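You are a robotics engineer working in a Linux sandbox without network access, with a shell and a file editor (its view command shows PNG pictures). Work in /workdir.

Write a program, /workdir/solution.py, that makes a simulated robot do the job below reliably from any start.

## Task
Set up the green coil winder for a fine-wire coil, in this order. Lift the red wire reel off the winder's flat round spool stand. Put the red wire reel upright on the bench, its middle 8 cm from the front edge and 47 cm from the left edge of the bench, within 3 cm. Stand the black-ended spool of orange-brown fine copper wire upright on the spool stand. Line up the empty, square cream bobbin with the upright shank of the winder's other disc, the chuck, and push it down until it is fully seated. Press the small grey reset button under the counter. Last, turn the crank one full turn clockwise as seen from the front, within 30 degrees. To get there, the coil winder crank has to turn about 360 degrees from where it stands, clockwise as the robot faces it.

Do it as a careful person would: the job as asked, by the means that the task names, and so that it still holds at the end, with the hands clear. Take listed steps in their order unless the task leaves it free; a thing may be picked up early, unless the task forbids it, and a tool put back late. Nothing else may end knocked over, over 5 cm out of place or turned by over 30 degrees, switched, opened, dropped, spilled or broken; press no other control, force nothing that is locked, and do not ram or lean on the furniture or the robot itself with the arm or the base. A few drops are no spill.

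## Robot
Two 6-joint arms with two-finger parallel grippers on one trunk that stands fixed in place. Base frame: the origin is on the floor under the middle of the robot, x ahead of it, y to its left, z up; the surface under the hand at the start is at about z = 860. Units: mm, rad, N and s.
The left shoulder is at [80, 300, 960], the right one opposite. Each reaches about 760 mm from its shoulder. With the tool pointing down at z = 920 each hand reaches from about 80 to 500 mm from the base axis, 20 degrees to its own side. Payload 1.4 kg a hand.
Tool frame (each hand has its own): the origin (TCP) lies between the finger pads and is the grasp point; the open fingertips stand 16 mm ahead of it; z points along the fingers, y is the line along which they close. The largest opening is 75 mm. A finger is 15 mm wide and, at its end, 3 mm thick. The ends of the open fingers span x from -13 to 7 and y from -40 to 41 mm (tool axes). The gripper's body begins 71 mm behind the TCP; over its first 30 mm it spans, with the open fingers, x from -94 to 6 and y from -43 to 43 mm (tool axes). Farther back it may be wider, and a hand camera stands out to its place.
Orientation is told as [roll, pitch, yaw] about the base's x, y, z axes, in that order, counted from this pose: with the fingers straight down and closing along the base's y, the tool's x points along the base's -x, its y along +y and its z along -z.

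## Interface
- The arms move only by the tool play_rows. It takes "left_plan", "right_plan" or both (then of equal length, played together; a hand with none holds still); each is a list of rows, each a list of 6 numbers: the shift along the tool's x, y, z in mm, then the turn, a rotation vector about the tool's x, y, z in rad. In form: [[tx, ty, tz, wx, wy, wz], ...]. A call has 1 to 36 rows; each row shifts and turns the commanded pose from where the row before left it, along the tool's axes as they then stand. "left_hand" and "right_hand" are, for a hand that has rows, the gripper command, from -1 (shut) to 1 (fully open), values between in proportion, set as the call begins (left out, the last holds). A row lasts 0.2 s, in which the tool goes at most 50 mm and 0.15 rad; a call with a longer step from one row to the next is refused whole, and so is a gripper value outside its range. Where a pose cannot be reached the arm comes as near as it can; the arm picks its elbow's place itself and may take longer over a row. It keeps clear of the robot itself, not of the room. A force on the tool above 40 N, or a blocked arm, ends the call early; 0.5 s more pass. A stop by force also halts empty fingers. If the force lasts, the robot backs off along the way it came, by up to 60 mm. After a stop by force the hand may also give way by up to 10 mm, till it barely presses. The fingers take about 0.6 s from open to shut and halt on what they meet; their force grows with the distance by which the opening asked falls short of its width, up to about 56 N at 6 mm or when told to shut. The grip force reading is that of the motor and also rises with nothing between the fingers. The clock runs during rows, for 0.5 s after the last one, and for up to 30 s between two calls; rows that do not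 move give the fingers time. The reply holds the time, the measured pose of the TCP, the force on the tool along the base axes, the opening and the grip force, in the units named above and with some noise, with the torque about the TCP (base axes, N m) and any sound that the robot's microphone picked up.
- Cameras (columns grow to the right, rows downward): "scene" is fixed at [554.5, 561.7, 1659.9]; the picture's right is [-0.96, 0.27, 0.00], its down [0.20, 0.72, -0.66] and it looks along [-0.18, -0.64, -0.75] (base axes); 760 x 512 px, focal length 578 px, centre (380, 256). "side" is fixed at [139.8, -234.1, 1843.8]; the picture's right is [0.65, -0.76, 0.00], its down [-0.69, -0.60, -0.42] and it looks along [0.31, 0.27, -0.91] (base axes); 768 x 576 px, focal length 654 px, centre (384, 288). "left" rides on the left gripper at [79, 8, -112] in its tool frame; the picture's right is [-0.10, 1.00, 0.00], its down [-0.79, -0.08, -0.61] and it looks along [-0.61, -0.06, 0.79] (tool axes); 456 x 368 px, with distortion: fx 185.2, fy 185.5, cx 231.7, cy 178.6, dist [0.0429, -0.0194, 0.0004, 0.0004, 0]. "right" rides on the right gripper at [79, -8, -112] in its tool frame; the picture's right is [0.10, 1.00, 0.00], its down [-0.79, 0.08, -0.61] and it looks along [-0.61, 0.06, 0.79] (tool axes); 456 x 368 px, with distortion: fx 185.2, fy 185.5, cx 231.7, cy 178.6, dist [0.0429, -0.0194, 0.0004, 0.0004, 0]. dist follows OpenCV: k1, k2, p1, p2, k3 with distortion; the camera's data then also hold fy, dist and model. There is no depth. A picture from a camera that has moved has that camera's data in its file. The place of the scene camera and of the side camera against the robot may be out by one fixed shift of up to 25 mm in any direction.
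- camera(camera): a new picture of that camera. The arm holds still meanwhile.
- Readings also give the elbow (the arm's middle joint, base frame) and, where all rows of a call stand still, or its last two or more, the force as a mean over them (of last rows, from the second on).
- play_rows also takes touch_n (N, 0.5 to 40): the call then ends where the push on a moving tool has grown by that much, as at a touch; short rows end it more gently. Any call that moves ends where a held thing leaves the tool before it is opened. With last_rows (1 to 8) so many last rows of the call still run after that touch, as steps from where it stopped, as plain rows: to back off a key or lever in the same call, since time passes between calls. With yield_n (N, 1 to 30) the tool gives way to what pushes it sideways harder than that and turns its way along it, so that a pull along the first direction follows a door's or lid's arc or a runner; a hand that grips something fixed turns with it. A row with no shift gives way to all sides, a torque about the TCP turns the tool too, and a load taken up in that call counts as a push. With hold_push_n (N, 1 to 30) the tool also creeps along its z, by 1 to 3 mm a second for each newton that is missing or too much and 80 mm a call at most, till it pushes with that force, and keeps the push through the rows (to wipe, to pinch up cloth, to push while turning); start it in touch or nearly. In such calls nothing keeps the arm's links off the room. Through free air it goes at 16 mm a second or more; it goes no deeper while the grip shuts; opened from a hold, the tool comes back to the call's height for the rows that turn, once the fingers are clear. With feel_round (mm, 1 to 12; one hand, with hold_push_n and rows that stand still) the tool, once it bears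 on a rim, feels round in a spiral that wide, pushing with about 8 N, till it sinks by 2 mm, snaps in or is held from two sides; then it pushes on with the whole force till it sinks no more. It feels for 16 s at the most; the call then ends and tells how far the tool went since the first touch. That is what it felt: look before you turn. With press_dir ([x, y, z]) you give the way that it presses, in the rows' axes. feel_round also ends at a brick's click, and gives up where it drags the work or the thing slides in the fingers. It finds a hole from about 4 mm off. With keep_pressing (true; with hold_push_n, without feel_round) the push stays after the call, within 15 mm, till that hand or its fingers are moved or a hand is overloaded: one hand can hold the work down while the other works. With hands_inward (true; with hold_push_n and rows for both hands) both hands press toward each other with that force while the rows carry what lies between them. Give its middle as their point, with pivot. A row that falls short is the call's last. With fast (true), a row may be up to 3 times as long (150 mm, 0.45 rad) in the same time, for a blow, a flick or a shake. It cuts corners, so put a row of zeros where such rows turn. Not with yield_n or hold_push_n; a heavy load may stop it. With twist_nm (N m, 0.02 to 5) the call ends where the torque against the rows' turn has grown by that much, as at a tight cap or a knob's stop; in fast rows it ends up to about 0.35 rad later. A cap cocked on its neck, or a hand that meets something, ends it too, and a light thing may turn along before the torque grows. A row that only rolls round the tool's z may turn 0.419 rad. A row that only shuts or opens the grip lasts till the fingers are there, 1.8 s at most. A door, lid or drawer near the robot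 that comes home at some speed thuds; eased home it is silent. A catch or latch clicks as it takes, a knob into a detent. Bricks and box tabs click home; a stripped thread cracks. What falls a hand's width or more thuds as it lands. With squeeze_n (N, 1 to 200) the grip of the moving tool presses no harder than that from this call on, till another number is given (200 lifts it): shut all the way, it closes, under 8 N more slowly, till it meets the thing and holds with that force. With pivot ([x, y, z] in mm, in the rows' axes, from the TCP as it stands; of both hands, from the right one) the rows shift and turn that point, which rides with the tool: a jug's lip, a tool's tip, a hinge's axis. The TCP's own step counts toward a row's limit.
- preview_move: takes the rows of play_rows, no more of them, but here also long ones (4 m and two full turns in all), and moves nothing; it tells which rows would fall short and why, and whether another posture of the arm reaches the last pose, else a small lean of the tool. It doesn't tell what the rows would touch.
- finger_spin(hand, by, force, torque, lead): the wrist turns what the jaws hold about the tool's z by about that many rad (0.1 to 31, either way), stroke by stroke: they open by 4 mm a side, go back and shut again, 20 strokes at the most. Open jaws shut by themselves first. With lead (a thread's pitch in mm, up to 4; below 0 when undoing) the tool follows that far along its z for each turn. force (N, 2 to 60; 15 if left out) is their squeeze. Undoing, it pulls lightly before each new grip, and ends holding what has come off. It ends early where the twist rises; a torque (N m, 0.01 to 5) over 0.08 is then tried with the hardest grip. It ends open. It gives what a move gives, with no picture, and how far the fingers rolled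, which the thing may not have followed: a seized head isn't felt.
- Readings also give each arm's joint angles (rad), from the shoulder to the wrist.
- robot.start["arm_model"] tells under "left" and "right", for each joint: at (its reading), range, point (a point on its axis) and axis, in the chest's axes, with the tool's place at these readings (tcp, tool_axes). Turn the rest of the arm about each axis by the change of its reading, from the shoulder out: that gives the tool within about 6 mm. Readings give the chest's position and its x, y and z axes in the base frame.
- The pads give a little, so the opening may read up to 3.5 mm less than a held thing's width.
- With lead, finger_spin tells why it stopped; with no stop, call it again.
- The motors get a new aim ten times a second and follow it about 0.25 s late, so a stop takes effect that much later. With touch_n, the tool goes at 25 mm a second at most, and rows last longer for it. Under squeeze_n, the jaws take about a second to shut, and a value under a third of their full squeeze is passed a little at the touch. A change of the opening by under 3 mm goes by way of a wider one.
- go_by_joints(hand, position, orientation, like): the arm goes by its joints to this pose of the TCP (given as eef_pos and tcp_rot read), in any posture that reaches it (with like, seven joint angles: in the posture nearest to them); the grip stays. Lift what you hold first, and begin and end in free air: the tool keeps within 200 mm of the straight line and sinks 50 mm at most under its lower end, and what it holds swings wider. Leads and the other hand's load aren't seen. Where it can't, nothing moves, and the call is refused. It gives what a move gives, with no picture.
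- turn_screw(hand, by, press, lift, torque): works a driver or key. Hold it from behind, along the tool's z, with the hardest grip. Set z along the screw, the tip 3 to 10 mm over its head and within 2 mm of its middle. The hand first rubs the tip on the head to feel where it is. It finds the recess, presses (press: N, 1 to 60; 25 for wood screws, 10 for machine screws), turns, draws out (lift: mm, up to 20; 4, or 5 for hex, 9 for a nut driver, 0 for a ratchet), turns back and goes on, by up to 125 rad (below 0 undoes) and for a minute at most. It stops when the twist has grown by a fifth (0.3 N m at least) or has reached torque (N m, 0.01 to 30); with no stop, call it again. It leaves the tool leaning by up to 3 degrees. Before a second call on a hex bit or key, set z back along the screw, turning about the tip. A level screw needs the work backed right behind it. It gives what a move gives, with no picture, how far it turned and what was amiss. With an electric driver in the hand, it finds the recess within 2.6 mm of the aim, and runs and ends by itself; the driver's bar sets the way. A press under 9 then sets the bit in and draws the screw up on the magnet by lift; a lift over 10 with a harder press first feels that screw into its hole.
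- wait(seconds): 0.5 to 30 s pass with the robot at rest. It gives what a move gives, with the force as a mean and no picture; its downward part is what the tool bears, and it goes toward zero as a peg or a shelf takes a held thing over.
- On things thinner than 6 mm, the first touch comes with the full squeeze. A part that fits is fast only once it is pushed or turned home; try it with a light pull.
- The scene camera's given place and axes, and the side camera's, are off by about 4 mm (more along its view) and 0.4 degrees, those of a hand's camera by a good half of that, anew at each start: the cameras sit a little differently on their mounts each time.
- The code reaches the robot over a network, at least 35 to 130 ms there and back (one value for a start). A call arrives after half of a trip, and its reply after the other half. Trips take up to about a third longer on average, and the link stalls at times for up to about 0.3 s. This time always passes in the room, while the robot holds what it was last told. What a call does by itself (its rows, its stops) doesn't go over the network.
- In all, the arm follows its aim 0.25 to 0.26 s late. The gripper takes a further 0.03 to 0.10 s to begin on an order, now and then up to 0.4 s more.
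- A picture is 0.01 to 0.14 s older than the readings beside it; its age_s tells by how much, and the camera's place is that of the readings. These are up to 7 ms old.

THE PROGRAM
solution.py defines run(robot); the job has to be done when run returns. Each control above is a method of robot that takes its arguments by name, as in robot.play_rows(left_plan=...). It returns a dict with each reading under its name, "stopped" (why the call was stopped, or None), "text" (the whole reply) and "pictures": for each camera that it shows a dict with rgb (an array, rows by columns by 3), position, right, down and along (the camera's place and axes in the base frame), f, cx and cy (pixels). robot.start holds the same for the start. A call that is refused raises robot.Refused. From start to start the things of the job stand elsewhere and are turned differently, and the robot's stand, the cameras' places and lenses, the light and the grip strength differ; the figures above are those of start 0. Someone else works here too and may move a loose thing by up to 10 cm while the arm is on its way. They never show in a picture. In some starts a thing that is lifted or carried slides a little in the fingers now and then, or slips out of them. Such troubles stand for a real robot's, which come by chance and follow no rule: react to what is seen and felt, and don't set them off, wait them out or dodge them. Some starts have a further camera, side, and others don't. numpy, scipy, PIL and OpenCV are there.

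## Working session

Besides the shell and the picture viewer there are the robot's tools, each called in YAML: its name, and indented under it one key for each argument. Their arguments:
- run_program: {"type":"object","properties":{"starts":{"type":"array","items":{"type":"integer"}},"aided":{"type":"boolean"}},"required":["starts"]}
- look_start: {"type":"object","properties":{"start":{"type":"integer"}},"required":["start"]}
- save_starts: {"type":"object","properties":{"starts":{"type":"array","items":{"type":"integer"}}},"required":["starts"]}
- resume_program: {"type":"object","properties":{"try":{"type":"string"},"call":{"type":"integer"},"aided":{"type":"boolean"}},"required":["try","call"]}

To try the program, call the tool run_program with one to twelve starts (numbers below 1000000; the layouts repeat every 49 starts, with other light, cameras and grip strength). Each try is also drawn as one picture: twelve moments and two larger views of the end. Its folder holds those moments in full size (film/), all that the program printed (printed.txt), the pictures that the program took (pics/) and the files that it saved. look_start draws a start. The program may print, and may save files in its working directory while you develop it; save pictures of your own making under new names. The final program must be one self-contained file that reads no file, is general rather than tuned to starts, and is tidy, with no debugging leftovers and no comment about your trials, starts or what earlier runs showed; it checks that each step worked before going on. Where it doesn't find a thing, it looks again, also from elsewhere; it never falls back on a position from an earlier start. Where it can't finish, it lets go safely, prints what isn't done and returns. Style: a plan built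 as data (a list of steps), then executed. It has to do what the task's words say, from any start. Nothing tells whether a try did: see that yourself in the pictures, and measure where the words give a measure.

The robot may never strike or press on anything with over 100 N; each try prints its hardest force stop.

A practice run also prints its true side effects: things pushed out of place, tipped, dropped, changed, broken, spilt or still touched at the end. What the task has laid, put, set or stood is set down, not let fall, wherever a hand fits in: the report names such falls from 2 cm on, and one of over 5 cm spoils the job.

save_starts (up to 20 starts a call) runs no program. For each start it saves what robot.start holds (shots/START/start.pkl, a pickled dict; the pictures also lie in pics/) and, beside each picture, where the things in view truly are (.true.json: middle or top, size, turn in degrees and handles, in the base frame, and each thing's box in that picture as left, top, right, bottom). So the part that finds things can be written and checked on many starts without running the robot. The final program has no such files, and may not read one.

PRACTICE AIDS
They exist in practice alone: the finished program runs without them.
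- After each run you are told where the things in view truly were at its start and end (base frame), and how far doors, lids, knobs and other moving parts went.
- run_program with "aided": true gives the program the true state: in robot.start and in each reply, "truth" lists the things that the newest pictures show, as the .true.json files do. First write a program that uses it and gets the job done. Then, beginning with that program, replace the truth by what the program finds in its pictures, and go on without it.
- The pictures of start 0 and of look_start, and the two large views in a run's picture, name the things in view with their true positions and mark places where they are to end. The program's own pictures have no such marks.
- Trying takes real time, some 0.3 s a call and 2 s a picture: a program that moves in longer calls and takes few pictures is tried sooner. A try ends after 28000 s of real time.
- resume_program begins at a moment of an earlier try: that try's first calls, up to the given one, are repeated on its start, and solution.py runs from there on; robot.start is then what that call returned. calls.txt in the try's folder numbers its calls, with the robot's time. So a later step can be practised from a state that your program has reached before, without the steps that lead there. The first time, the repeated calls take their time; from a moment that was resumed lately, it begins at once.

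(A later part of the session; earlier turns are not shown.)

```bash
cd /workdir; cat src/g_room*; cat src/i_plan*
```

```text
# ---------------------------------------------------------------- keeping clear

ANYWHERE = Shape(Block((-300, -900, 0), (900, 900, 52)), Block((-81, -190, 0), (81, 70, 175)))
OTHER_HAND = Shape(Block((-140, -62, -280), (100, 62, 16)))


def hand_balls(width):
    """Balls (x, y, z, radius) that cover the gripper and its camera, in the tool's frame."""
    body = [(x, y, -86, 20) for x in (-76, -44, -12) for y in (-26, 0, 26)]
    body += [(-44, 0, z, 36) for z in (-125, -165, -205, -245)] + [(-102, 0, -172, 38)]
    body += [(x, 0, -124, 9) for x in (10, 35, 60)] + [(86, y, -124, 15) for y in (-8, 8)]
    slices = ((13, -8, 5, 2), (5, -15, 5, 3), (-4, -21, 6, 4), (-14, -27, 8, 4),
              (-26, -36, 13, 3), (-40, -42, 19, 3), (-58, -42, 24, 2))
    fingers = [(x, side * thick / 2, z, thick / 2) for z, top, thick, count in slices for side in (-1, 1)
               for x in np.linspace(7 - thick / 2, top + thick / 2, count)]
    sides = np.r_[np.zeros(len(body)), np.sign(np.array(fingers)[:, 1])]
    return np.r_[body, fingers] + np.multiply.outer(width, np.outer(sides, [0, 0.5, 0, 0]))


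def thing_balls(thing, pose):
    angles = np.arange(12) * np.pi / 6 + np.pi / 4
    rim = np.c_[np.cos(angles), np.sin(angles)]
    rim *= (thing.width / 2 - 3) / (np.abs(rim).max(1, keepdims=True) if thing.square else 1)
    points = [(x, y, z) for x, y in np.r_[rim, [(0, 0)]] for z in (3 - thing.height / 2, thing.height / 2 - 3)]
    return np.c_[pose(points), np.full(len(points), 3)]


class Room:
    """What stands where, in the winder's frame."""

    def __init__(self, arms):
        self.arms, self.places = arms, {}
        self.front = self.left = None
        self.crank, self.misses = 0.0, []

    def things(self):
        """The pose of each thing that is known to stand somewhere or to be in a hand."""
        return {**self.places, **{arm.held: arm.pose @ arm.grip for arm in self.arms if arm.held}}

    def seen(self, *but):
        """The shapes, beside the winder, that may hide something in a picture."""
        brim = [] if self.front is None else [(Shape(Block((0, -900, -45), (3, 900, 1))), Pose((self.front, 0, 0)))]
        return brim + [(thing.shape, place) for thing, place in self.things().items() if thing not in but]

    def solids(self, arm, but=()):
        """What an arm must keep clear of. While a thing is missing, that is wherever it may stand."""
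        front = -300 if self.front is None else self.front
        bench = Shape(Block((front, -900, -900), (900, 900, 0)), Block((-900, -900, -900), (900, 900, -45)),
                      Block((front, -900, 0), (900, -350, 65)), Block((260, -900, 0), (900, 900, 90)))
        solids = [(bench, Pose()), (HOUSING, Pose()), (CRANK, crank_at(self.crank))]
        solids += [(ANYWHERE, Pose())] * (len(self.things()) < len(THINGS))
        solids = [solid for solid in solids if solid[0] not in but]
        solids += [(thing.shape, place) for thing, place in self.places.items() if thing not in but]
        return solids + [(OTHER_HAND, other.pose) for other in self.arms if other is not arm and other not in but]

    def clearance(self, balls, poses, solids):
        centres = poses(balls[..., :3])
        flat = centres.reshape(-1, 3)
        gaps = np.min([shape.distance(place.inv(flat)) for shape, place in solids], axis=0)
        return (gaps.reshape(centres.shape[:-1]) - balls[..., 3]).min(-1)

    def strain(self, arm, poses, width, but=()):
        """How awkward the poses are: 0 with room to spare, infinite where the arm can't go."""
        room = arm.room(poses)
        clear, reached = np.zeros(room.shape), room > 2
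        balls = hand_balls(np.broadcast_to(width, room.shape)[reached])
        clear[reached] = self.clearance(balls, poses[reached], self.solids(arm, (*but, *self.arms)))
        cost = (np.maximum(30 - room, 0) / 12) ** 2 + (np.maximum(14 - clear, 0) / 6) ** 2
        return np.where(clear > 2.5, cost, np.inf)

    def easiest(self, ways, dislike, width, but=()):
        """Of several ways, each an array of poses, the easiest one and the arm for it."""
        costs = np.array([self.strain(arm, ways, width, but).max(1) + dislike for arm in self.arms])
        if not np.isfinite(costs.min()):
            raise Trouble("no hand can get there")
        arm, way = np.unravel_index(costs.argmin(), costs.shape)
        return self.arms[arm], way

    def route(self, arm, goal):
        """A smooth path to a pose that stays in reach and clear of all things, a pose for each row."""
        balls, solids = hand_balls(max(arm.width, 40)), self.solids(arm)
        if arm.held:
            balls = np.r_[balls, thing_balls(arm.held, arm.grip)]
        first, move = arm.pose, arm.pose.gap(goal)

        def curves(bends, count):
            t = np.linspace(0, 1, count)[:, None]
            basis = np.hstack([4 * t * (1 - t) ** 3, 6 * t ** 2 * (1 - t) ** 2, 4 * t ** 3 * (1 - t)])
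            return first.nudged(t * move + basis @ bends)

        def judge(bends, count=24):
            paths = curves(bends, count)
            room, clear = arm.room(paths), self.clearance(balls, paths, solids)
            short = np.maximum(25 - clear, 0) ** 2 + 0.5 * np.maximum(20 - room, 0) ** 2
            short += 30 * np.maximum(8 - clear, 0) ** 2 + 30 * np.maximum(4 - room, 0) ** 2
            steps = length(paths[:, :-1].gap(paths[:, 1:]))
            cost = (steps * (1 + 0.02 * (short[:, 1:] + short[:, :-1]))).sum(1)
            return cost, clear.min(1) > min(6, clear[0, 0] - 1, clear[0, -1] - 1), room.min(1) > min(0, room[0, 0] - 1)

        dice, scale = np.random.default_rng(0), np.array([60, 60, 60, 0, 0.05 if arm.held else 0.25, 0.25])
        bends = np.array([np.outer([1, 1, 1], [x, 0, z, 0, 0, 0]) for x in (0, -80, -160) for z in range(0, 250, 40)])
        for size in (1, 1, 0.7, 0.7, 0.5, 0.3, 0.2, 0.1):
            best = bends[np.argsort(judge(bends)[0])[:4]]
            bends = np.r_[best, (best + size * scale * dice.normal(size=(9, 4, 3, 6))).reshape(-1, 3, 6)]
        _, clear, reached = judge(best[:1], 60)
        if not (clear[0] and reached[0]):
            raise Trouble(f"the {arm.hand} hand has no clear way")
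        path = curves(best[0], 400)
        gone = np.r_[0, np.cumsum(length(path[:-1].gap(path[1:])))]
        t = np.linspace(0, 1, int(gone[-1] / 22) + 3)[1:]
        return path[np.minimum(np.searchsorted(gone, gone[-1] * (t + t * t * (3 - 2 * t)) / 2), 399)]


def on_handle(angle, bank):
    """Tool poses that pinch the crank's handle, with the hand rolled about the axle by a bank."""
    hand = aimed((crank_at(angle) @ Pose(CRANK_HANDLE)).p, 0, 65, bank)
    return hand.moved(4 * hand.R[..., 2])


def choose_stroke(room, arm, end):
    """The longest easy stroke toward an angle of the crank: its angles, and the hand's bank for each."""
    bank, span = np.array([(bank, span) for bank in range(-45, 31, 15) for span in range(15, 46 - bank, 15)]).T
    span = np.clip(end - room.crank, -span, span)
    gone = span[:, None] * np.linspace(0, 1, 19)
    angles, banks = room.crank + gone, (np.sign(span) * bank)[:, None] + gone
    costs = room.strain(arm, on_handle(angles, banks), 42, [CRANK]).max(1) - np.abs(span) / 8 + np.abs(banks).max(1) / 30
    if not np.isfinite(costs.min()):
        raise Trouble(f"the {arm.hand} hand cannot turn the crank from there")
    return angles[costs.argmin()], banks[costs.argmin()]


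@dataclass(eq=False)
class Spot:
    """A pose for a thing to rest in, how near to it the thing must end, and how hard it is pushed down."""

    pose: Pose
    within: float = 15.0
    push: float = 1.0

    @property
    def rise(self):
        """How far above the spot the thing comes and goes."""
        return 38.0 if np.linalg.norm(self.pose.p[:2] - CHUCK[:2]) < 35 else 28.0

    def holds(self, place):
        miss, alike = place.p - self.pose.p, abs(dot(place.R[:, 2], self.pose.R[:, 2]))
        return np.linalg.norm(miss[:2]) < self.within and abs(miss[2]) < 5 and alike > np.cos(np.radians(7))


@dataclass
class Grip:
    """A thing's pose in the fingers, its width between them, and the dislike for that; or arrays of these."""

    pose: Pose
    span: np.ndarray
    dislike: np.ndarray

    def __getitem__(self, index):
        return Grip(self.pose[index], self.span[index], self.dislike[index])


@dataclass
class Leg:
    """One way to carry a thing: the arm, its grip, how wide it opens, and how the thing is turned at either end."""

    arm: Arm
    grip: Grip
    width: float
    take: np.ndarray
    leave: np.ndarray
    goal: Spot

    def grasp(self, place):
        return Pose(place.p, self.take) @ self.grip.pose.inv


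def standoff(grasp, share=1.0):
    return grasp.moved(share * (15 * UP - 60 * grasp.R[..., 2]))


def is_lying(pose):
    return abs(pose.R[2, 2]) < 0.7


def usual_grips(thing, lying):
    """Grips across the top flange; by the wall of the bobbin's hole, for a tight corner; and others for what lies."""
    top, tilts = thing.height / 2 - thing.depth, np.r_[30:60:5, 60:70:2.5, 70:91:5]
    grips = [(0, 0, top + high, tilt, 0, thing.width, (high / 5) ** 2) for high in (0, 4, 8) for tilt in tilts]
    if thing.square:
        grips += [(-7.3, side, 30.5, tilt, 0, 16, 14) for side in (-17, 17) for tilt in tilts if 45 <= tilt <= 70]
    if lying:
        grips += [(0, 0, top + 4, tilt, 0, thing.width, 1) for tilt in (-60, -45, -30, 0, 15, 100)]
        grips += [(*(UP * 8 @ turn([np.pi / 2, 0, 0]) @ turn([0, 0, np.radians(tilt)])), tilt, 90, thing.height, 3)
                  for tilt in (30, 45, 60)]
    x, y, z, tilt, bank, span, dislike = np.array(grips).T
    return Grip(aimed(np.c_[x, y, z], 0, tilt, bank).inv, span, dislike + np.minimum(((tilt - 50) / 25) ** 2, 3))


def leaning_grips(arm):
    """A held thing may be set down leaning a little, or a little short, as if it sat differently in the fingers."""
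    roll, pitch, short = np.array(list(itertools.product((-3, 0, 3), (-4, -2, 0, 2, 4), (0, 3.5)))).T
    shifted = Pose(np.outer(short, -UP), turn(np.radians(np.c_[roll, pitch, 0 * roll])))
    return Grip(arm.grip @ shifted, arm.span + 0 * roll, (roll / 2) ** 2 + (pitch / 2) ** 2 + 2 * short)


def best_grasps(room, arm, thing, grips, spot, skews):
    """For each grip, the least strain of a grasp at the spot, with the thing's turn and the fingers' opening for it."""
    spins = np.add.outer(np.arange(0, 360, 90), skews) if thing.square else np.arange(0, 360, 7.5)
    spins, skews = np.tile(spins.ravel(), 2), np.resize(skews, 2 * spins.size)
    flips = turn(np.outer(np.arange(len(spins)) >= len(spins) / 2, [np.pi, 0, 0]))
    turns = spot.pose.R @ flips @ standing((0, 0, 0), spins).R
    grasps, span = Pose(spot.pose.p, turns) @ grips.pose[:, None].inv, grips.span[:, None] + 0 * skews
    width = np.minimum(span * (np.cos(np.radians(skews)) + np.abs(np.sin(np.radians(skews)))) + 15, 75)
    facing = np.arctan2(*(spot.pose.p - arm.base(arm.link.foot))[1::-1]) / 2
    fingers = grasps.R[..., 2] @ turn(facing * UP)
    cost = (np.arctan2(fingers[..., 1], fingers[..., 0] + 0.2) / 0.65) ** 2 + (skews * thing.width / span / 13) ** 2
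    for miss in room.misses:
        cost += 6 * np.exp(-((grasps.gap(miss) / [5, 5, 5, 0.25, 0.25, 0.25]) ** 2).sum(-1))
    cost[(fingers[..., 0] < -0.3) | (fingers[..., 2] > 0.2) | (turns[:, 2, 2] < -0.7)] = np.inf
    for poses, opening, weight in ((grasps, width, 0.3), (grasps, span, 0.3), (standoff(grasps, 0.4), width, 0.5),
                                   (standoff(grasps), width, 0.5), (grasps.moved(UP * spot.rise), span, 1.0)):
        left = np.isfinite(cost)
        cost[left] += weight * room.strain(arm, poses[left], opening[left], [thing])
    rows, best = np.arange(len(cost)), cost.argmin(1)
    return cost[rows, best], turns[best], width[rows, best]


def rests(room, thing, lying):
    """Free spots along the front of the bench, where a thing may be set down to be gripped anew."""
    turns = [(yaw, False) for yaw in ((0, -20, 20) if thing.square else (0,))] + [(0, True), (60, True), (120, True)] * lying
    poses = [thing.on((room.front + 55, y, 0), *way) for y in np.arange(-300, room.left - 45, 30) for way in turns]
    solids = room.solids(None, [thing, *room.arms])[1:]
    return [Spot(pose) for pose in poses if room.clearance(thing_balls(thing, Pose()), pose, solids) > 15]


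def choose_leg(room, thing, goal):
    """The first leg of the easiest way to the goal: straight there, or by rests on the bench."""
    holder = next((arm for arm in room.arms if arm.held is thing), None)
    source = Spot(room.things()[thing])
    lying = is_lying(source.pose)
    usual = usual_grips(thing, lying)
    first_arms, first_grips = ([holder], leaning_grips(holder)) if holder else (room.arms, usual)

    @functools.cache
    def ways(arm, spot, first):
        skews = np.arange(-24, 25, 8) if spot is source and thing.square else np.zeros(1)
        return best_grasps(room, arm, thing, first_grips if first and holder else usual, spot, skews)

    def costs(start, end):
        """The cost of a leg for each arm and grip."""
        held = bool(holder) and start is source
        arms, grips = (first_arms, first_grips) if start is source else (room.arms, usual)
        strains = [ways(arm, end, held)[0] + (0 if held else ways(arm, start, False)[0]) for arm in arms]
        return np.array(strains) + grips.dislike * (1.0 if end is goal else 0.4)

    to_go = {goal: 0.0}
    if costs(source, goal).min() > 8:
        spots = rests(room, thing, lying)
        for _ in range(1 + lying):
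            to_go.update({spot: min(costs(spot, end).min() + rest for end, rest in to_go.items()) + 8 for spot in spots})
    end = min(to_go, key=lambda end: costs(source, end).min() + to_go[end])
    table = costs(source, end) + to_go[end]
    if not np.isfinite(table.min()):
        raise Trouble(f"no hand can carry the {thing.name} to its place")
    arm, k = first_arms[table.min(1).argmin()], table.min(0).argmin()
    _, take, width = ways(arm, source, bool(holder))
    return Leg(arm, first_grips[k], width[k], take[k], ways(arm, end, bool(holder))[1][k], end)


# ---------------------------------------------------------------- the plan

@dataclass
class Step:
    """A part of the job. Its action checks its own work, and may be begun anew after any trouble."""

    what: str
    action: Callable
    arguments: tuple = ()
    tries: int = 10


PLAN = [
    Step("find the winder, the edges of the bench and the things", Cell.survey, tries=3),
    Step("put the red wire reel on the bench", Cell.put_on_bench, (REEL, 80, 470)),
    Step("stand the fine wire spool on the spool stand", Cell.put_on_stand, (SPOOL,)),
    Step("seat the bobbin on the chuck", Cell.seat_on_chuck, (BOBBIN,)),
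    Step("press the reset button", Cell.press_reset, tries=4),
    Step("turn the crank one full turn clockwise", Cell.turn_crank, (360,)),
    Step("take the hands clear and see that all still holds", Cell.finish, tries=3),
]


def carry_out(cell, step):
    for _ in range(step.tries):
        try:
            step.action(cell, *step.arguments)
            return True
        except Trouble as trouble:
            print(f"Trouble: {trouble}.")
            cell.recover()
    return False


def run(robot):
    cell = Cell(robot)
    for index, step in enumerate(PLAN):
        if not carry_out(cell, step):
            cell.give_up()
            print("Not done: " + "; ".join(left.what for left in PLAN[index:]) + ".")
            return
    print("The winder is set up.")
```

```bash
cd /workdir; cat src/h_hands*
```

```text
# ---------------------------------------------------------------- looking and handling

class Cell:
    """The robot at the bench: what it knows of the things, and how it handles them."""

    SURE, LIKELY = 0.5, 0.2
    LOOKOUTS = [(-230, 150, 170), (-230, -80, 170), (-90, 170, 190), (-130, -260, 190), (-40, -60, 260)]

    def __init__(self, robot):
        self.robot = robot
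        self.arms = [Arm(robot, hand) for hand in ("left", "right")]
        self.room = Room(self.arms)
        self.level = np.mean([arm.reading.p[2] for arm in self.arms]) - 25
        self.fixed, self.goals = {}, {}
        self.blanks, self.fallen = {thing: [] for thing in THINGS}, set()
        self.crank_end = None

    # ---- moving about

    def home(self, arm):
        side = np.sign(arm.link.foot[1])
        return arm.base @ aimed(arm.link.foot + (210, 40 * side, 100), -30 * side, 45)

    def at_home(self, arm):
        return apart(arm.pose, self.home(arm)) < 40

    def go_home(self, but=None):
        for arm in self.arms:
            if arm is not but and not self.at_home(arm):
                arm.follow(self.room.route(arm, self.home(arm)))

    def travel(self, arm, goal):
        """Go to a pose by a clear way; while the arm is unsure of itself, it looks on the way."""
        self.go_home(but=arm)
        path = self.room.route(arm, goal)
        if arm.doubt(goal) > 5 and len(path.p) > 8:
            arm.follow(path[:int(0.65 * len(path.p))])
            self.check_hold(arm) if arm.held else arm.look(self.room.seen())
            path = self.room.route(arm, goal)
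        arm.follow(path)

    def back_off(self, arm):
        """Draw the hand away from where it is, as far as there is reach for it."""
        away = UP * 40 if arm.held else standoff(arm.pose).p - arm.pose.p
        for share in (1.0, 0.5):
            if arm.room(arm.pose.moved(share * away)) > 3:
                return arm.slide(arm.pose.moved(share * away), 6, push=UP * (arm.held.weight if arm.held else 0))

    # ---- finding

    def picture(self, name):
        view = View(self.robot.camera(camera=name)["pictures"][name])
        view.pose = self.fixed.get(name, view.pose)
        return view

    def views(self):
        """Views of the bench: with the hands out of the way, then from further places."""
        self.go_home()
        yield from map(self.picture, self.fixed)
        yield from (view for arm in self.looks() if (view := arm.look(self.room.seen())).aligned)

    def looks(self):
        """Each arm as it stands, then one at each lookout."""
        yield from self.arms
        for point in self.LOOKOUTS:
            heading, tilt = np.array(list(itertools.product((-30, 0, 30), (30, 45, 60, 75)))).T
            poses = aimed(np.array(point, float), heading, tilt)
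            try:
                arm, k = self.room.easiest(poses[:, None], tilt / 20 + np.abs(heading) / 30, 75)
                self.travel(arm, poses[k])
            except Trouble:
                continue
            yield arm

    def evidence(self):
        """A growing list of views, from when the hands have given two."""
        seen = []
        for view in self.views():
            seen.append(view)
            if len(seen) >= len(self.fixed) + 2:
                yield seen

    def seek(self, things, views):
        """The likeliest place of each thing. Each view may propose places, and all the views vote on them."""
        room, seen = self.room, []
        areas = [(STAND[2], (-100, -210), (100, 90)), (0, (room.front - 20, -500), (420, room.left + 20))]
        tallies = {thing: {room.places[thing]: self.LIKELY} if thing in room.places else {} for thing in things}

        def unsure():
            return [(thing, tally) for thing, tally in tallies.items() if max(tally.values(), default=0) < self.SURE]

        for view in views:
            seen.append(view)
            for thing, tally in unsure():
                others, slack = [(WINDER, Pose()), *room.seen(thing)], spread((5, 5, 3), (3, 3, 6))

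                def votes(place, voters):
                    return sum(max(resemblance(voter, thing, place, slack, others)[0] - 0.2, 0) for voter in voters)

                for place in tally:
                    tally[place] += votes(place, [view])
                for place in itertools.chain(*(search(view, thing, *area, thing in self.fallen, others) for area in areas)):
                    if all(apart(place, known) > 12 or thing.askew(place, known) > 12 for known in tally):
                        tally[place] = votes(place, seen) - 0.3 * sum(apart(place, b) < 15 for b in self.blanks[thing])
            if not unsure():
                break
        best = {thing: max(tally, key=tally.get) for thing, tally in tallies.items() if tally}
        return {thing: place for thing, place in best.items() if tallies[thing][place] > self.LIKELY}

    def find(self, views=()):
        """Look for the things whose places are not known."""
        missing = [thing for thing in THINGS if thing not in self.room.places and not self.holder(thing)]
        if missing:
            self.room.places.update(self.seek(missing, itertools.chain(views, self.views())))
        for thing in missing:
            if thing not in self.room.places:
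                raise Trouble(f"the {thing.name} is not to be seen")

    def track(self, view, thing, place, *slacks):
        """The thing's pose near where it is expected, or None if it isn't there. A wider slack must fit better."""
        others = [(WINDER, Pose()), *self.room.seen(thing)]
        fits = [locate(view, thing.shape, place, slack, place.p + UP * thing.height / 5, others) for slack in slacks]
        found = fits[np.argmax([f.merit * 0.9 ** k for k, f in enumerate(fits)])]
        shows = thing.square or likeness(view, thing, found, others) > 0.25
        return found.pose if shows and found.support > 0.42 and found.count > 25 else None

    def spot(self, arm, thing):
        """Look at a resting thing from the hand; tell whether it is still as it was noted."""
        noted = self.room.places[thing]
        slacks = spread((6, 6, 3), (2, 2, 6)), spread((10, 10, 5), 12)
        place = self.track(arm.look(self.room.seen()), thing, noted, *slacks[:1 + (thing in self.fallen)])
        if place is None:
            self.blanks[thing].append(self.room.places.pop(thing))
            self.fallen.add(thing)
            return False
        self.room.places[thing] = place
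        return apart(place, noted) < 12 and thing.askew(place, noted) < 10

    # ---- carrying

    def holder(self, thing):
        return next((arm for arm in self.arms if arm.held is thing), None)

    def check_grip(self, arm):
        if arm.held and abs(arm.width - arm.span) > 8:
            thing, arm.held = arm.held, None
            self.fallen.add(thing)
            raise Trouble(f"the {thing.name} is not between the fingers")

    def check_hold(self, arm):
        """Feel and look for the thing in the hand, and note how it sits."""
        self.check_grip(arm)
        view = arm.look(self.room.seen(arm.held))
        slack = spread((3, 1, 3), (1, 4, 1), arm.pose.R)
        place = self.track(view, arm.held, arm.pose @ arm.grip, slack, 9 * slack)
        if place is None:
            raise Trouble(f"the {arm.held.name} does not show in the fingers")
        arm.grip = arm.pose.inv @ place

    def approach(self, thing, goal):
        """Bring an open hand before the thing, choosing anew whenever the thing is found elsewhere."""
        for _ in range(5):
            self.find()
            leg = choose_leg(self.room, thing, goal)
            leg.arm.open_to(leg.width)
            self.travel(leg.arm, standoff(leg.grasp(self.room.places[thing])))
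            if self.spot(leg.arm, thing):
                return leg
        raise Trouble(f"the {thing.name} is not where it seems to be")

    def pick(self, thing, leg):
        """Grip the thing and lift it. A grasp that fails is noted, so that the next one differs."""
        arm, places = leg.arm, self.room.places
        grasp = leg.grasp(places[thing])
        self.room.misses.append(grasp)
        arm.slide(standoff(grasp, 0.5))
        arm.settle(standoff(grasp, 0.5))
        arm.slide(grasp, 8)
        if not self.spot(arm, thing):
            raise Trouble(f"the {thing.name} moved as the hand came")
        arm.settle(leg.grasp(places[thing]))
        arm.shut(60)
        gripped, place = arm.pose, places.pop(thing)
        arm.held, arm.span, arm.grip = thing, leg.grip.span, gripped.inv @ Pose(place.p, leg.take)
        self.check_grip(arm)
        self.room.misses.pop()
        lifted = gripped.moved(UP * (Spot(place).rise + 4))
        arm.bear(UP * thing.weight)
        arm.slide(lifted, 6, gripped)
        self.check_grip(arm)
        arm.weigh(lifted)
        self.check_hold(arm)

    def put(self, thing, leg):
        """Set the held thing down and let go; if it slides in the fingers on the way, keep it for another plan."""
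        arm, goal, planned = leg.arm, leg.goal, leg.arm.grip

        def above(rise):
            return Pose(goal.pose.p + UP * rise, leg.leave) @ leg.grip.pose.inv @ planned @ arm.grip.inv

        self.travel(arm, above(goal.rise + 4))
        for _ in range(4):
            self.check_hold(arm)
            if apart(arm.grip, planned) > 7 or thing.askew(arm.grip, planned) > 6:
                return
            if arm.near(above(goal.rise + 4), 3):
                break
            arm.settle(above(goal.rise + 4))
        if not arm.near(above(goal.rise + 4), 7):
            raise Trouble(f"the {thing.name} does not come over its place")
        arm.slide(above(0), 4)
        arm.slide(above(0), start=above(0), push=-UP * goal.push)
        self.check_hold(arm)
        if not goal.holds(arm.pose @ arm.grip):
            raise Trouble(f"the {thing.name} does not go down into its place")
        arm.bear(0 * UP)
        self.room.places[thing], arm.held = arm.pose @ arm.grip, None
        arm.open_to(arm.span + 15)
        self.back_off(arm)
        self.spot(arm, thing)

    def carry(self, thing, goal):
        """Bring a thing to its spot, and see from close by that it stands there."""
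        self.goals[thing], places = goal, self.room.places
        for _ in range(6):
            if self.holder(thing):
                self.check_hold(self.holder(thing))
            else:
                leg = self.approach(thing, goal)
                if goal.holds(places[thing]):
                    return
                self.pick(thing, leg)
            self.put(thing, choose_leg(self.room, thing, goal))
            if thing in places and goal.holds(places[thing]):
                return
        raise Trouble(f"the {thing.name} does not stay in its place")

    # ---- the steps

    def survey(self):
        """Raise the hands, find the winder, and from then on reckon all places from it."""
        for arm in self.arms:
            if not self.at_home(arm):
                arm.slide(arm.pose.moved(UP * 100), 20)
                arm.slide(self.home(arm), 30)
        if not self.fixed:
            views = {name: self.picture(name) for name in ("scene", "side") if name in self.robot.start["pictures"]}
            fits = {name: find_winder(view, self.level) for name, view in views.items()}
            self.fixed = {name: f.pose.inv @ views[name].pose for name, f in fits.items() if f.support > 0.48}
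            if not self.fixed:
                raise Trouble("the coil winder is not to be seen")
            best = max(fits.values(), key=lambda f: f.support)
            for arm in self.arms:
                arm.base = standing(best.pose.p, best.pose.yaw).inv
        for seen in self.evidence():
            front = bench_edge(seen, 0, np.arange(-110.0, -420, -1), np.arange(-450.0, 150, 6))
            left = front and bench_edge(seen, 1, np.arange(110.0, 520), np.arange(front + 40, 350, 6))
            if left:
                self.room.front, self.room.left = front, left
                return self.find(seen)
        raise Trouble("an edge of the bench is not to be seen")

    def put_on_bench(self, thing, from_front, from_left):
        self.carry(thing, Spot(thing.on((self.room.front + from_front, self.room.left - from_left, 0)), within=18))

    def put_on_stand(self, thing):
        self.carry(thing, Spot(thing.on(STAND), within=12))

    def chuck_turn(self):
        """How the chuck's square nest is turned."""
        others = [(WINDER, Pose()), *self.room.seen()]
        for seen in self.evidence():
            angle = turned_to(seen, CHUCK_BARS, lambda yaw: standing((0, 0, 0), yaw), np.arange(-42, 45, 7.0), 90, others)
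            if angle is not None:
                return angle
        raise Trouble("the chuck's nest is not to be seen")

    def seat_on_chuck(self, thing):
        self.carry(thing, self.goals.get(thing) or Spot(thing.on(CHUCK, self.chuck_turn()), within=10, push=6))

    def press_reset(self):
        """Press the button with the shut fingertips till it clicks."""
        heading, tilt = np.array(list(itertools.product((-20, -10, 0, 10, 20), (52, 58, 64)))).T
        ways = aimed(BUTTON + [[-70, 0, 4], [-30, 0, 4], [-14, 0, 4]], heading[:, None], tilt[:, None])
        arm, k = self.room.easiest(ways, (heading / 15) ** 2 + ((tilt - 58) / 10) ** 2, 0, [HOUSING])
        far, close, pressed = ways[k]
        arm.open_to(0, squeeze_n=20)
        self.travel(arm, far)
        arm.look()
        arm.slide(close, 6)
        arm.look()
        arm.settle(close, 2)
        before = arm.clicks
        arm.slide(pressed, 4)
        for force in (3.5, 8.0):
            arm.slide(pressed, start=pressed, push=np.array([force, 0, 0]))
            if arm.clicks > before:
                break
        clicked = arm.clicks > before
        arm.slide(far, 8, push=0 * UP)
        if not clicked:
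            raise Trouble("the reset button did not click")

    def see_crank(self, arm, span):
        """Look for the crank within so many degrees of where it was noted; tell whether it shows."""
        room = self.room
        angles = room.crank + np.arange(-span, span, 10)
        angle = turned_to([arm.look(room.seen())], CRANK, crank_at, angles, 360, room.seen())
        room.crank = room.crank if angle is None else angle
        return angle is not None

    def face_crank(self, arm):
        """Bring the hand before the crank's handle, and see for sure where that stands."""
        for share in (1.0, 0.6, 1.4, 1.0):
            noted = self.room.crank
            self.travel(arm, standoff(on_handle(noted, 0), share))
            if self.see_crank(arm, 180) and abs(self.room.crank - noted) < 10:
                return
        raise Trouble("the crank is not to be seen")

    def stroke(self, arm, end):
        """Pinch the handle, roll the hand along with it, and let go."""
        room, girth = self.room, 2 * CRANK.parts[0].radius
        angles, banks = choose_stroke(room, arm, end)
        ready = on_handle(angles[0], banks[0])
        if apart(arm.pose, ready) > 15:
            self.travel(arm, standoff(ready, 0.6))
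            arm.look(room.seen())
            arm.slide(ready, 6)
        else:
            arm.slide(ready, 20)
        self.see_crank(arm, 10)
        arm.settle(on_handle(room.crank, banks[0]), 3)
        arm.shut(40)
        if abs(arm.width - girth) > 5:
            raise Trouble("the fingers missed the crank's handle")
        try:
            arm.follow(on_handle(np.linspace(room.crank, angles[-1], len(banks)), banks)[1:])
        finally:
            _, y, z = arm.pose((0, 0, -4)) - CRANK_AXLE
            room.crank += wrapped(np.degrees(np.arctan2(y, -z)) - room.crank, 360)
        if abs(arm.width - girth) > 5:
            raise Trouble("the crank's handle left the fingers")
        arm.open_to(42)

    def turn_crank(self, by):
        """Turn the crank in strokes, as the handle is fixed and would roll out of a still hand."""
        room, poses = self.room, on_handle(*np.mgrid[0:360:15, -45:46:15].reshape(2, -1))
        arm = min(self.arms, key=lambda arm: np.minimum(room.strain(arm, poses, 42, [CRANK]), 10).sum())
        arm.open_to(42)
        self.face_crank(arm)
        self.crank_end = room.crank + by if self.crank_end is None else self.crank_end
        for _ in range(24):
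            if abs(room.crank - self.crank_end) < 8:
                self.back_off(arm)
                self.face_crank(arm)
                if abs(room.crank - self.crank_end) < 12:
                    return
            self.stroke(arm, self.crank_end)
        raise Trouble("the crank does not follow the hand")

    def finish(self):
        """Take the hands clear, and bring back what has been moved from its place."""
        found = self.seek(THINGS, self.views())
        for thing, goal in self.goals.items():
            if self.holder(thing) or thing not in found or apart(found[thing], goal.pose) > goal.within + 10:
                self.room.places.pop(thing, None)
                self.carry(thing, goal)
        self.go_home()

    # ---- after trouble

    def recover(self):
        """Free the hands from whatever went wrong; one that still has its thing keeps it."""
        for arm in self.arms:
            with contextlib.suppress(Trouble):
                self.check_grip(arm)
            if self.fixed and not self.at_home(arm):
                with contextlib.suppress(Trouble):
                    if not arm.held:
                        arm.bear(0 * UP)
                        arm.open_to(arm.width + 20)
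                    self.back_off(arm)

    def give_up(self):
        """Set down what is held, and take the hands clear."""
        for arm in self.arms:
            with contextlib.suppress(Trouble):
                if arm.held:
                    self.put(arm.held, choose_leg(self.room, arm.held, Spot(arm.held.on((self.room.front + 55, 0, 0)))))
        with contextlib.suppress(Trouble):
            if self.fixed:
                self.go_home()
```

```bash
cd /workdir; cat hooks.py; cat dev.py t12.py t12m.py t14.py lg.sh ctx.sh ed.py
```

```text
import pickle,time
np.set_printoptions(precision=1,suppress=True,linewidth=200)
LOGF=open('log.txt','w')
def log(*a): print(*a,file=LOGF,flush=True)
class Spy:
    def __init__(s,r): s.r=r;s.start=r.start;s.Refused=r.Refused;s.last=r.start;s.pics=0;s.truth=None;s.cmd={h:Pose(r.start[h+'_eef_pos'],Rotation.from_euler('xyz',r.start[h+'_tcp_rot']).as_matrix()@DOWN) for h in('left','right')}
    def __getattr__(s,n):
        def f(**k):
            x=getattr(s.r,n)(**k)
            for h in s.cmd:
                for row in k.get(h+'_plan',[]): s.cmd[h]=s.cmd[h]@Pose(row[:3],turn(row[3:]))
            if n!='camera':
                s.last=x
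                for key in x:
                    if 'sound' in key or 'reach' in key or 'heard' in key: log('NOTE',key,x[key])
            else: s.pics+=1;s.truth=x.get('truth')
            return x
        return f
NAMES={REEL:'insulated wire reel',SPOOL:'fine copper wire spool',BOBBIN:'coil bobbin'}
G={}
def fmt(P): return np.array2string(aim_of(P),precision=1)
def tfmt(P): return f'{P.p} yaw {P.yaw:.1f} lean {P.lean:.1f}'
def wrap(cls,name,before=None,after=None):
    f=getattr(cls,name) if cls else globals()[name]
    def g(*a,**k):
        if before: before(*a,**k)
        r=f(*a,**k)
        if after: after(r,*a,**k)
        return r
    if cls: setattr(cls,name,g)
    else: globals()[name]=g
def state(a):
    l=G['robot'].last;h=a.hand
    return f"t{l['time_s']} F{np.array(l[h+'_ft_force'])} w{a.width} g{l[h+'_grip_force']}"
def _fol(r,a,path,*x,**k):
    g=path[-1].gap(a.pose);log(f"  {a.hand[0]} go {len(path.p)} to {fmt(path[-1])} miss {g[:3]} {np.degrees(g[3:])} {state(a)}", G['robot'].last.get('sound','') )
wrap(Arm,'follow',after=_fol)
wrap(Arm,'open_to',after=lambda r,a,w,**k:log(f'  {a.hand[0]} open_to {w:.0f} {state(a)}'))
def _lb(a,*x): G['before']=a.pose;G['n']=G.get('n',0)
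def _la(v,a,*x):
    g=G['before'].gap(a.pose);log(f"  {a.hand[0]} look#{G['robot'].pics} aligned {v.aligned} fix {g[:3]} {np.degrees(g[3:])} doubt {a.doubt(a.pose):.1f}")
wrap(Arm,'look',_lb,_la)
def true_of(thing):
    for t in G['robot'].truth or []:
        if t['name']==NAMES[thing]: return f"TRUE mid {np.array(t['centre'])-G['O']} yaw {t['yaw']} tilt {t.get('tilt')}"
    return ''
wrap(None,'locate',after=lambda r,*a,**k:G.__setitem__('fit',r))
wrap(None,'likeness',after=lambda r,*a,**k:G.__setitem__('like',r))
VIEWS=[]
def tru(name):
    for t in G['robot'].truth or []:
        if t['name']==name: return t
def pack(v): return (v.rgb.astype(np.uint8),v.free>0,v.pose.p,v.pose.R,v.focal,v.centre,v.lens)
def keep(kind,v,**k): VIEWS.append(dict(kind=kind,view=pack(v),pic=G['robot'].pics,O=G.get('O'),truth=G['robot'].truth,places=[(t.name,p.p,p.R) for t,p in G['cell'].room.places.items()],**k))
wrap(Cell,'__init__',after=lambda r,c,*a:G.__setitem__('cell',c))
wrap(Cell,'track',before=lambda c,v,th,pl,sl,*x:(G.__setitem__('like',0),keep('track',v,name=th.name,p=pl.p,R=pl.R,slack=sl,held=bool(c.holder(th)))))
wrap(Cell,'track',after=lambda r,c,v,th,pl,*a:log(f"    track {th.name} sup {G['fit'].support:.2f} n {G['fit'].count} like {G['like']:.2f}",r and f"mid {r(UP*th.height/2)} yaw {r.yaw:.1f} lean {r.lean:.1f} moved {r.p-pl.p}",true_of(th)))
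wrap(Cell,'seek',after=lambda r,c,*a,**k:[log('seek',th.name,tfmt(p),true_of(th)) for th,p in r.items()])
wrap(None,'recognise',after=lambda r,v,th,pt,off,*a:r[0]>.2 and log(f"    {'vote' if off<10 else 'search'}#{G['robot'].pics} {th.name} {r[0]:.2f} {r[1].p}"))
wrap(None,'bench_edge',after=lambda r,vs,ax,*a:(log('EDGE',r,len(vs)),ax and r and [keep('survey',v) for v in vs]))
wrap(None,'turned_to',before=lambda v,sh,pl,an,*a:keep('crank' if sh is CRANK else 'chuck',v[-1],angles=an),after=lambda r,v,sh,*a:log('    crank' if sh is CRANK else '    CHUCK',r and round(r,1),'TRUE',(tru('coil winder crank') or {}).get('now')))
wrap(None,'choose_leg',after=lambda l,room,th,goal:log(f'LEG {th.name} {l.arm.hand} hand {fmt(l.grip.pose.inv)} take {l.take:.0f} leave {l.leave:.0f} cost {l.cost:.1f} to {l.goal.pose.p}'))
wrap(None,'carry_out',before=lambda c,s:log('STEP',s.what))
wrap(Trouble,'__init__',before=lambda t,m:log('TROUBLE',m))
def begin(robot):
    robot=G['robot']=Spy(robot)
    for t in robot.start.get('truth',[]):
        if t['name']=='winder chuck': G['O']=np.array(t['top'])-[0,0,127]
    return robot
_run=run
def run(robot):
    t0=time.process_time()
    try: _run(begin(robot))
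    finally: pickle.dump(VIEWS,open('views.pkl','wb'));log('CPU',time.process_time()-t0)
wrap(None,'choose_stroke',after=lambda r,*a:log(f'STROKE {r[0][0]:.0f}-{r[0][-1]:.0f} bank {r[1][0]:.0f}'))
wrap(Arm,'regain',after=lambda r,a:log('REGAIN',a.reading.gap(a.command)[:3]))
def _dump(room,th,goal):
    pickle.dump(dict(arms=[(a.calibration.mean,a.calibration.covariance,a.calibration.angles,a.base.p,a.base.R,a.fingers.p,a.reading.p,a.reading.R) for a in room.arms],places=[(t.name,p.p,p.R) for t,p in room.places.items()],start={k:v for k,v in G['robot'].start.items() if k!='truth'}),open(f'leg_{th.name[:4]}.pkl','wb'))
wrap(None,'choose_leg',before=lambda room,th,goal:th in room.places and _dump(room,th,goal))
import pickle,glob,os,sys,time
for _f in sorted(glob.glob('/workdir/src/*.py')): exec(compile(open(_f).read(),_f,'exec'),globals())
from tab import truth
from mont import mont
np.set_printoptions(precision=2,suppress=True,linewidth=200)
def shot(s): return pickle.load(open(f'/workdir/shots/{s}/start.pkl','rb'))
def worigin(T): return np.array(T['winder chuck']['top'])-[0,0,127]
def dots(im,uv,col=(255,255,0),sc=1,r=1):
    for u in (np.asarray(uv)+.5)*sc-.5:
        if np.isfinite(u).all() and abs(u).max()<1e4: cv2.circle(im,(int(u[0]*16),int(u[1]*16)),int(r*16),col,-1,cv2.LINE_AA,4)
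    return im
def big(rgb,sc): return cv2.resize(rgb,None,fx=sc,fy=sc,interpolation=cv2.INTER_CUBIC)
def toolpose(rd,h): return Pose(rd[h+'_eef_pos'],Rotation.from_euler('xyz',rd[h+'_tcp_rot']).as_matrix()@DOWN)
from dev import *
N={'insulated wire reel':REEL,'fine copper wire spool':SPOOL,'coil bobbin':BOBBIN}
class R: pass
def world(s):
    r=R();r.start=shot(s);T=truth(s);O=worigin(T);arms=[Arm(r,h) for h in('left','right')]
    for a in arms: a.base=Pose(-O)
    room=Room(arms);room.front,room.left=-210,220
    for n,th in N.items():
        t=T[n];room.places[th]=standing(np.array(t['centre'])*[1,1,0]+[0,0,t['foot_top_z'][0]]-O,t['yaw'])
    return room,O
if __name__=='__main__':
  for s in range(int(sys.argv[1]),49,2):
    room,O=world(s);line=f'{s:2d} {O[:2].astype(int)}';t0=time.time()
    for th,goal in((REEL,Spot(Pose((-130,-250,0)))),(SPOOL,Spot(Pose(STAND))),(BOBBIN,Spot(Pose(CHUCK),38))):
        line+=' |'
        if th is not BOBBIN: room.places[th]=goal.pose;continue
        for k in range(3):
            try: l=choose_leg(room,th,goal)
            except Trouble as e: line+=' FAIL';room.places[th]=goal.pose;break
            line+=f' {l.arm.hand[0]}{l.hold.tilt:.0f}/{l.take:.0f}/{l.leave:.0f}:{l.cost:.0f}'+(f' s{l.hold.short:.0f}h{l.hold.high:.0f}k{(l.take-room.places[th].yaw+45)%90-45:.0f}' if th.square else '');room.places[th]=l.goal.pose
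            if l.goal is goal: break
            line+=f' @{l.goal.pose.p[:2].astype(int)}'
    print(line,f'{time.time()-t0:.0f}s',flush=True)
from t12 import *
for s in range(int(sys.argv[1]),49,2):
    room,O=world(s);line=f'{s:2d} {O[:2].astype(int)}';t0=time.time()
    for th,goal in((REEL,Spot(Pose((-130,-250,0)))),(SPOOL,Spot(Pose(STAND))),(BOBBIN,Spot(Pose(CHUCK)))):
        line+=' |'
        for k in range(3):
            try: l=choose_leg(room,th,goal)
            except Trouble as e: line+=' FAIL';room.places[th]=goal.pose;break
            line+=f' {l.arm.hand[0]}{aim_of(l.grip.pose.inv)[4]:.0f}/{-l.grip.pose.inv.p[0]:.0f}/{th.height-l.grip.pose.inv.p[2]:.0f}k{(l.take-room.places[th].yaw+45)%90-45 if th.square else 0:.0f}:{l.cost:.0f}';room.places[th]=l.goal.pose
            if l.goal is goal: break
    print(line,flush=True)
from dev import *
TH={t.name:t for t in (REEL,SPOOL,BOBBIN)}
def unpack(t):
    rgb,free,p,R,focal,centre,lens=t
    v=View(dict(rgb=rgb,right=R[:,0],down=R[:,1],along=R[:,2],position=p,f=focal[0],fy=focal[1],cx=centre[0]+.5,cy=centre[1]+.5,dist=lens));v.free=free.astype(np.float32);return v
def load(pattern,kind):
    for f in sorted(glob.glob(f'/workdir/runs/{pattern}/views.pkl')):
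        for d in pickle.load(open(f,'rb')):
            if isinstance(d,dict) and d['kind']==kind: d['run']=f.split('/')[-2];d['v']=unpack(d['view']);yield d
def crop(v,th,pose,sc=4,draw=True,half=62,img=None):
    c=v.project(pose(UP*th.height/2));im=big((v.rgb if img is None else img).astype(np.uint8),sc)
    if draw: dots(im,v.project(visible_edges(v,th.shape,pose,[(WINDER,Pose())])[0]),(255,0,0),sc,1.2)
    x,y=np.clip(c,half,[456-half,368-half]).astype(int);return im[(y-half)*sc:(y+half)*sc,(x-half)*sc:(x+half)*sc][::-1,::-1]
#!/bin/bash
# short log: lg.sh RUN [regex]
grep -E "${2:-STEP|TROUBLE|LEG|EDGE|seek|track|crank|ZERO|NOTE|CPU}" /workdir/runs/$1/log.txt | sed -E 's/ +/ /g; s/\[ /[/g; s/red wire //; s/fine wire //; s/ t[0-9.]* F/ F/; s/aligned //' | cut -c1-${3:-170}
#!/bin/bash
# ctx.sh RUN before after [regex] [max]: context of troubles
./lg.sh $1 "STEP|TROUBLE|LEG|seek|track|crank|NOTE| go |open_to|STROKE" 175 | sed -E 's/\] \[[-0-9. ]*\] F\[[-0-9. ]*\]/]/; s/ like [0-9.]*//; s/the (left|right) arm was stopped: //; s/; the commanded.*//' | grep -B${2:-4} -A${3:-3} -m${5:-3} -E "${4:-TROUBLE}"
def sub(p,a,b):
    p='/workdir/'+p;s=open(p).read();assert s.count(a)==1,(p,a,s.count(a));open(p,'w').write(s.replace(a,b))
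def between(p,a,b,new):
    """replace from start of a up to (not including) b; b=None -> end"""
    p='/workdir/'+p;s=open(p).read();assert s.count(a)==1,(p,a,s.count(a));i=s.index(a);j=len(s) if b is None else s.index(b,i+1);open(p,'w').write(s[:i]+new+s[j:])
```

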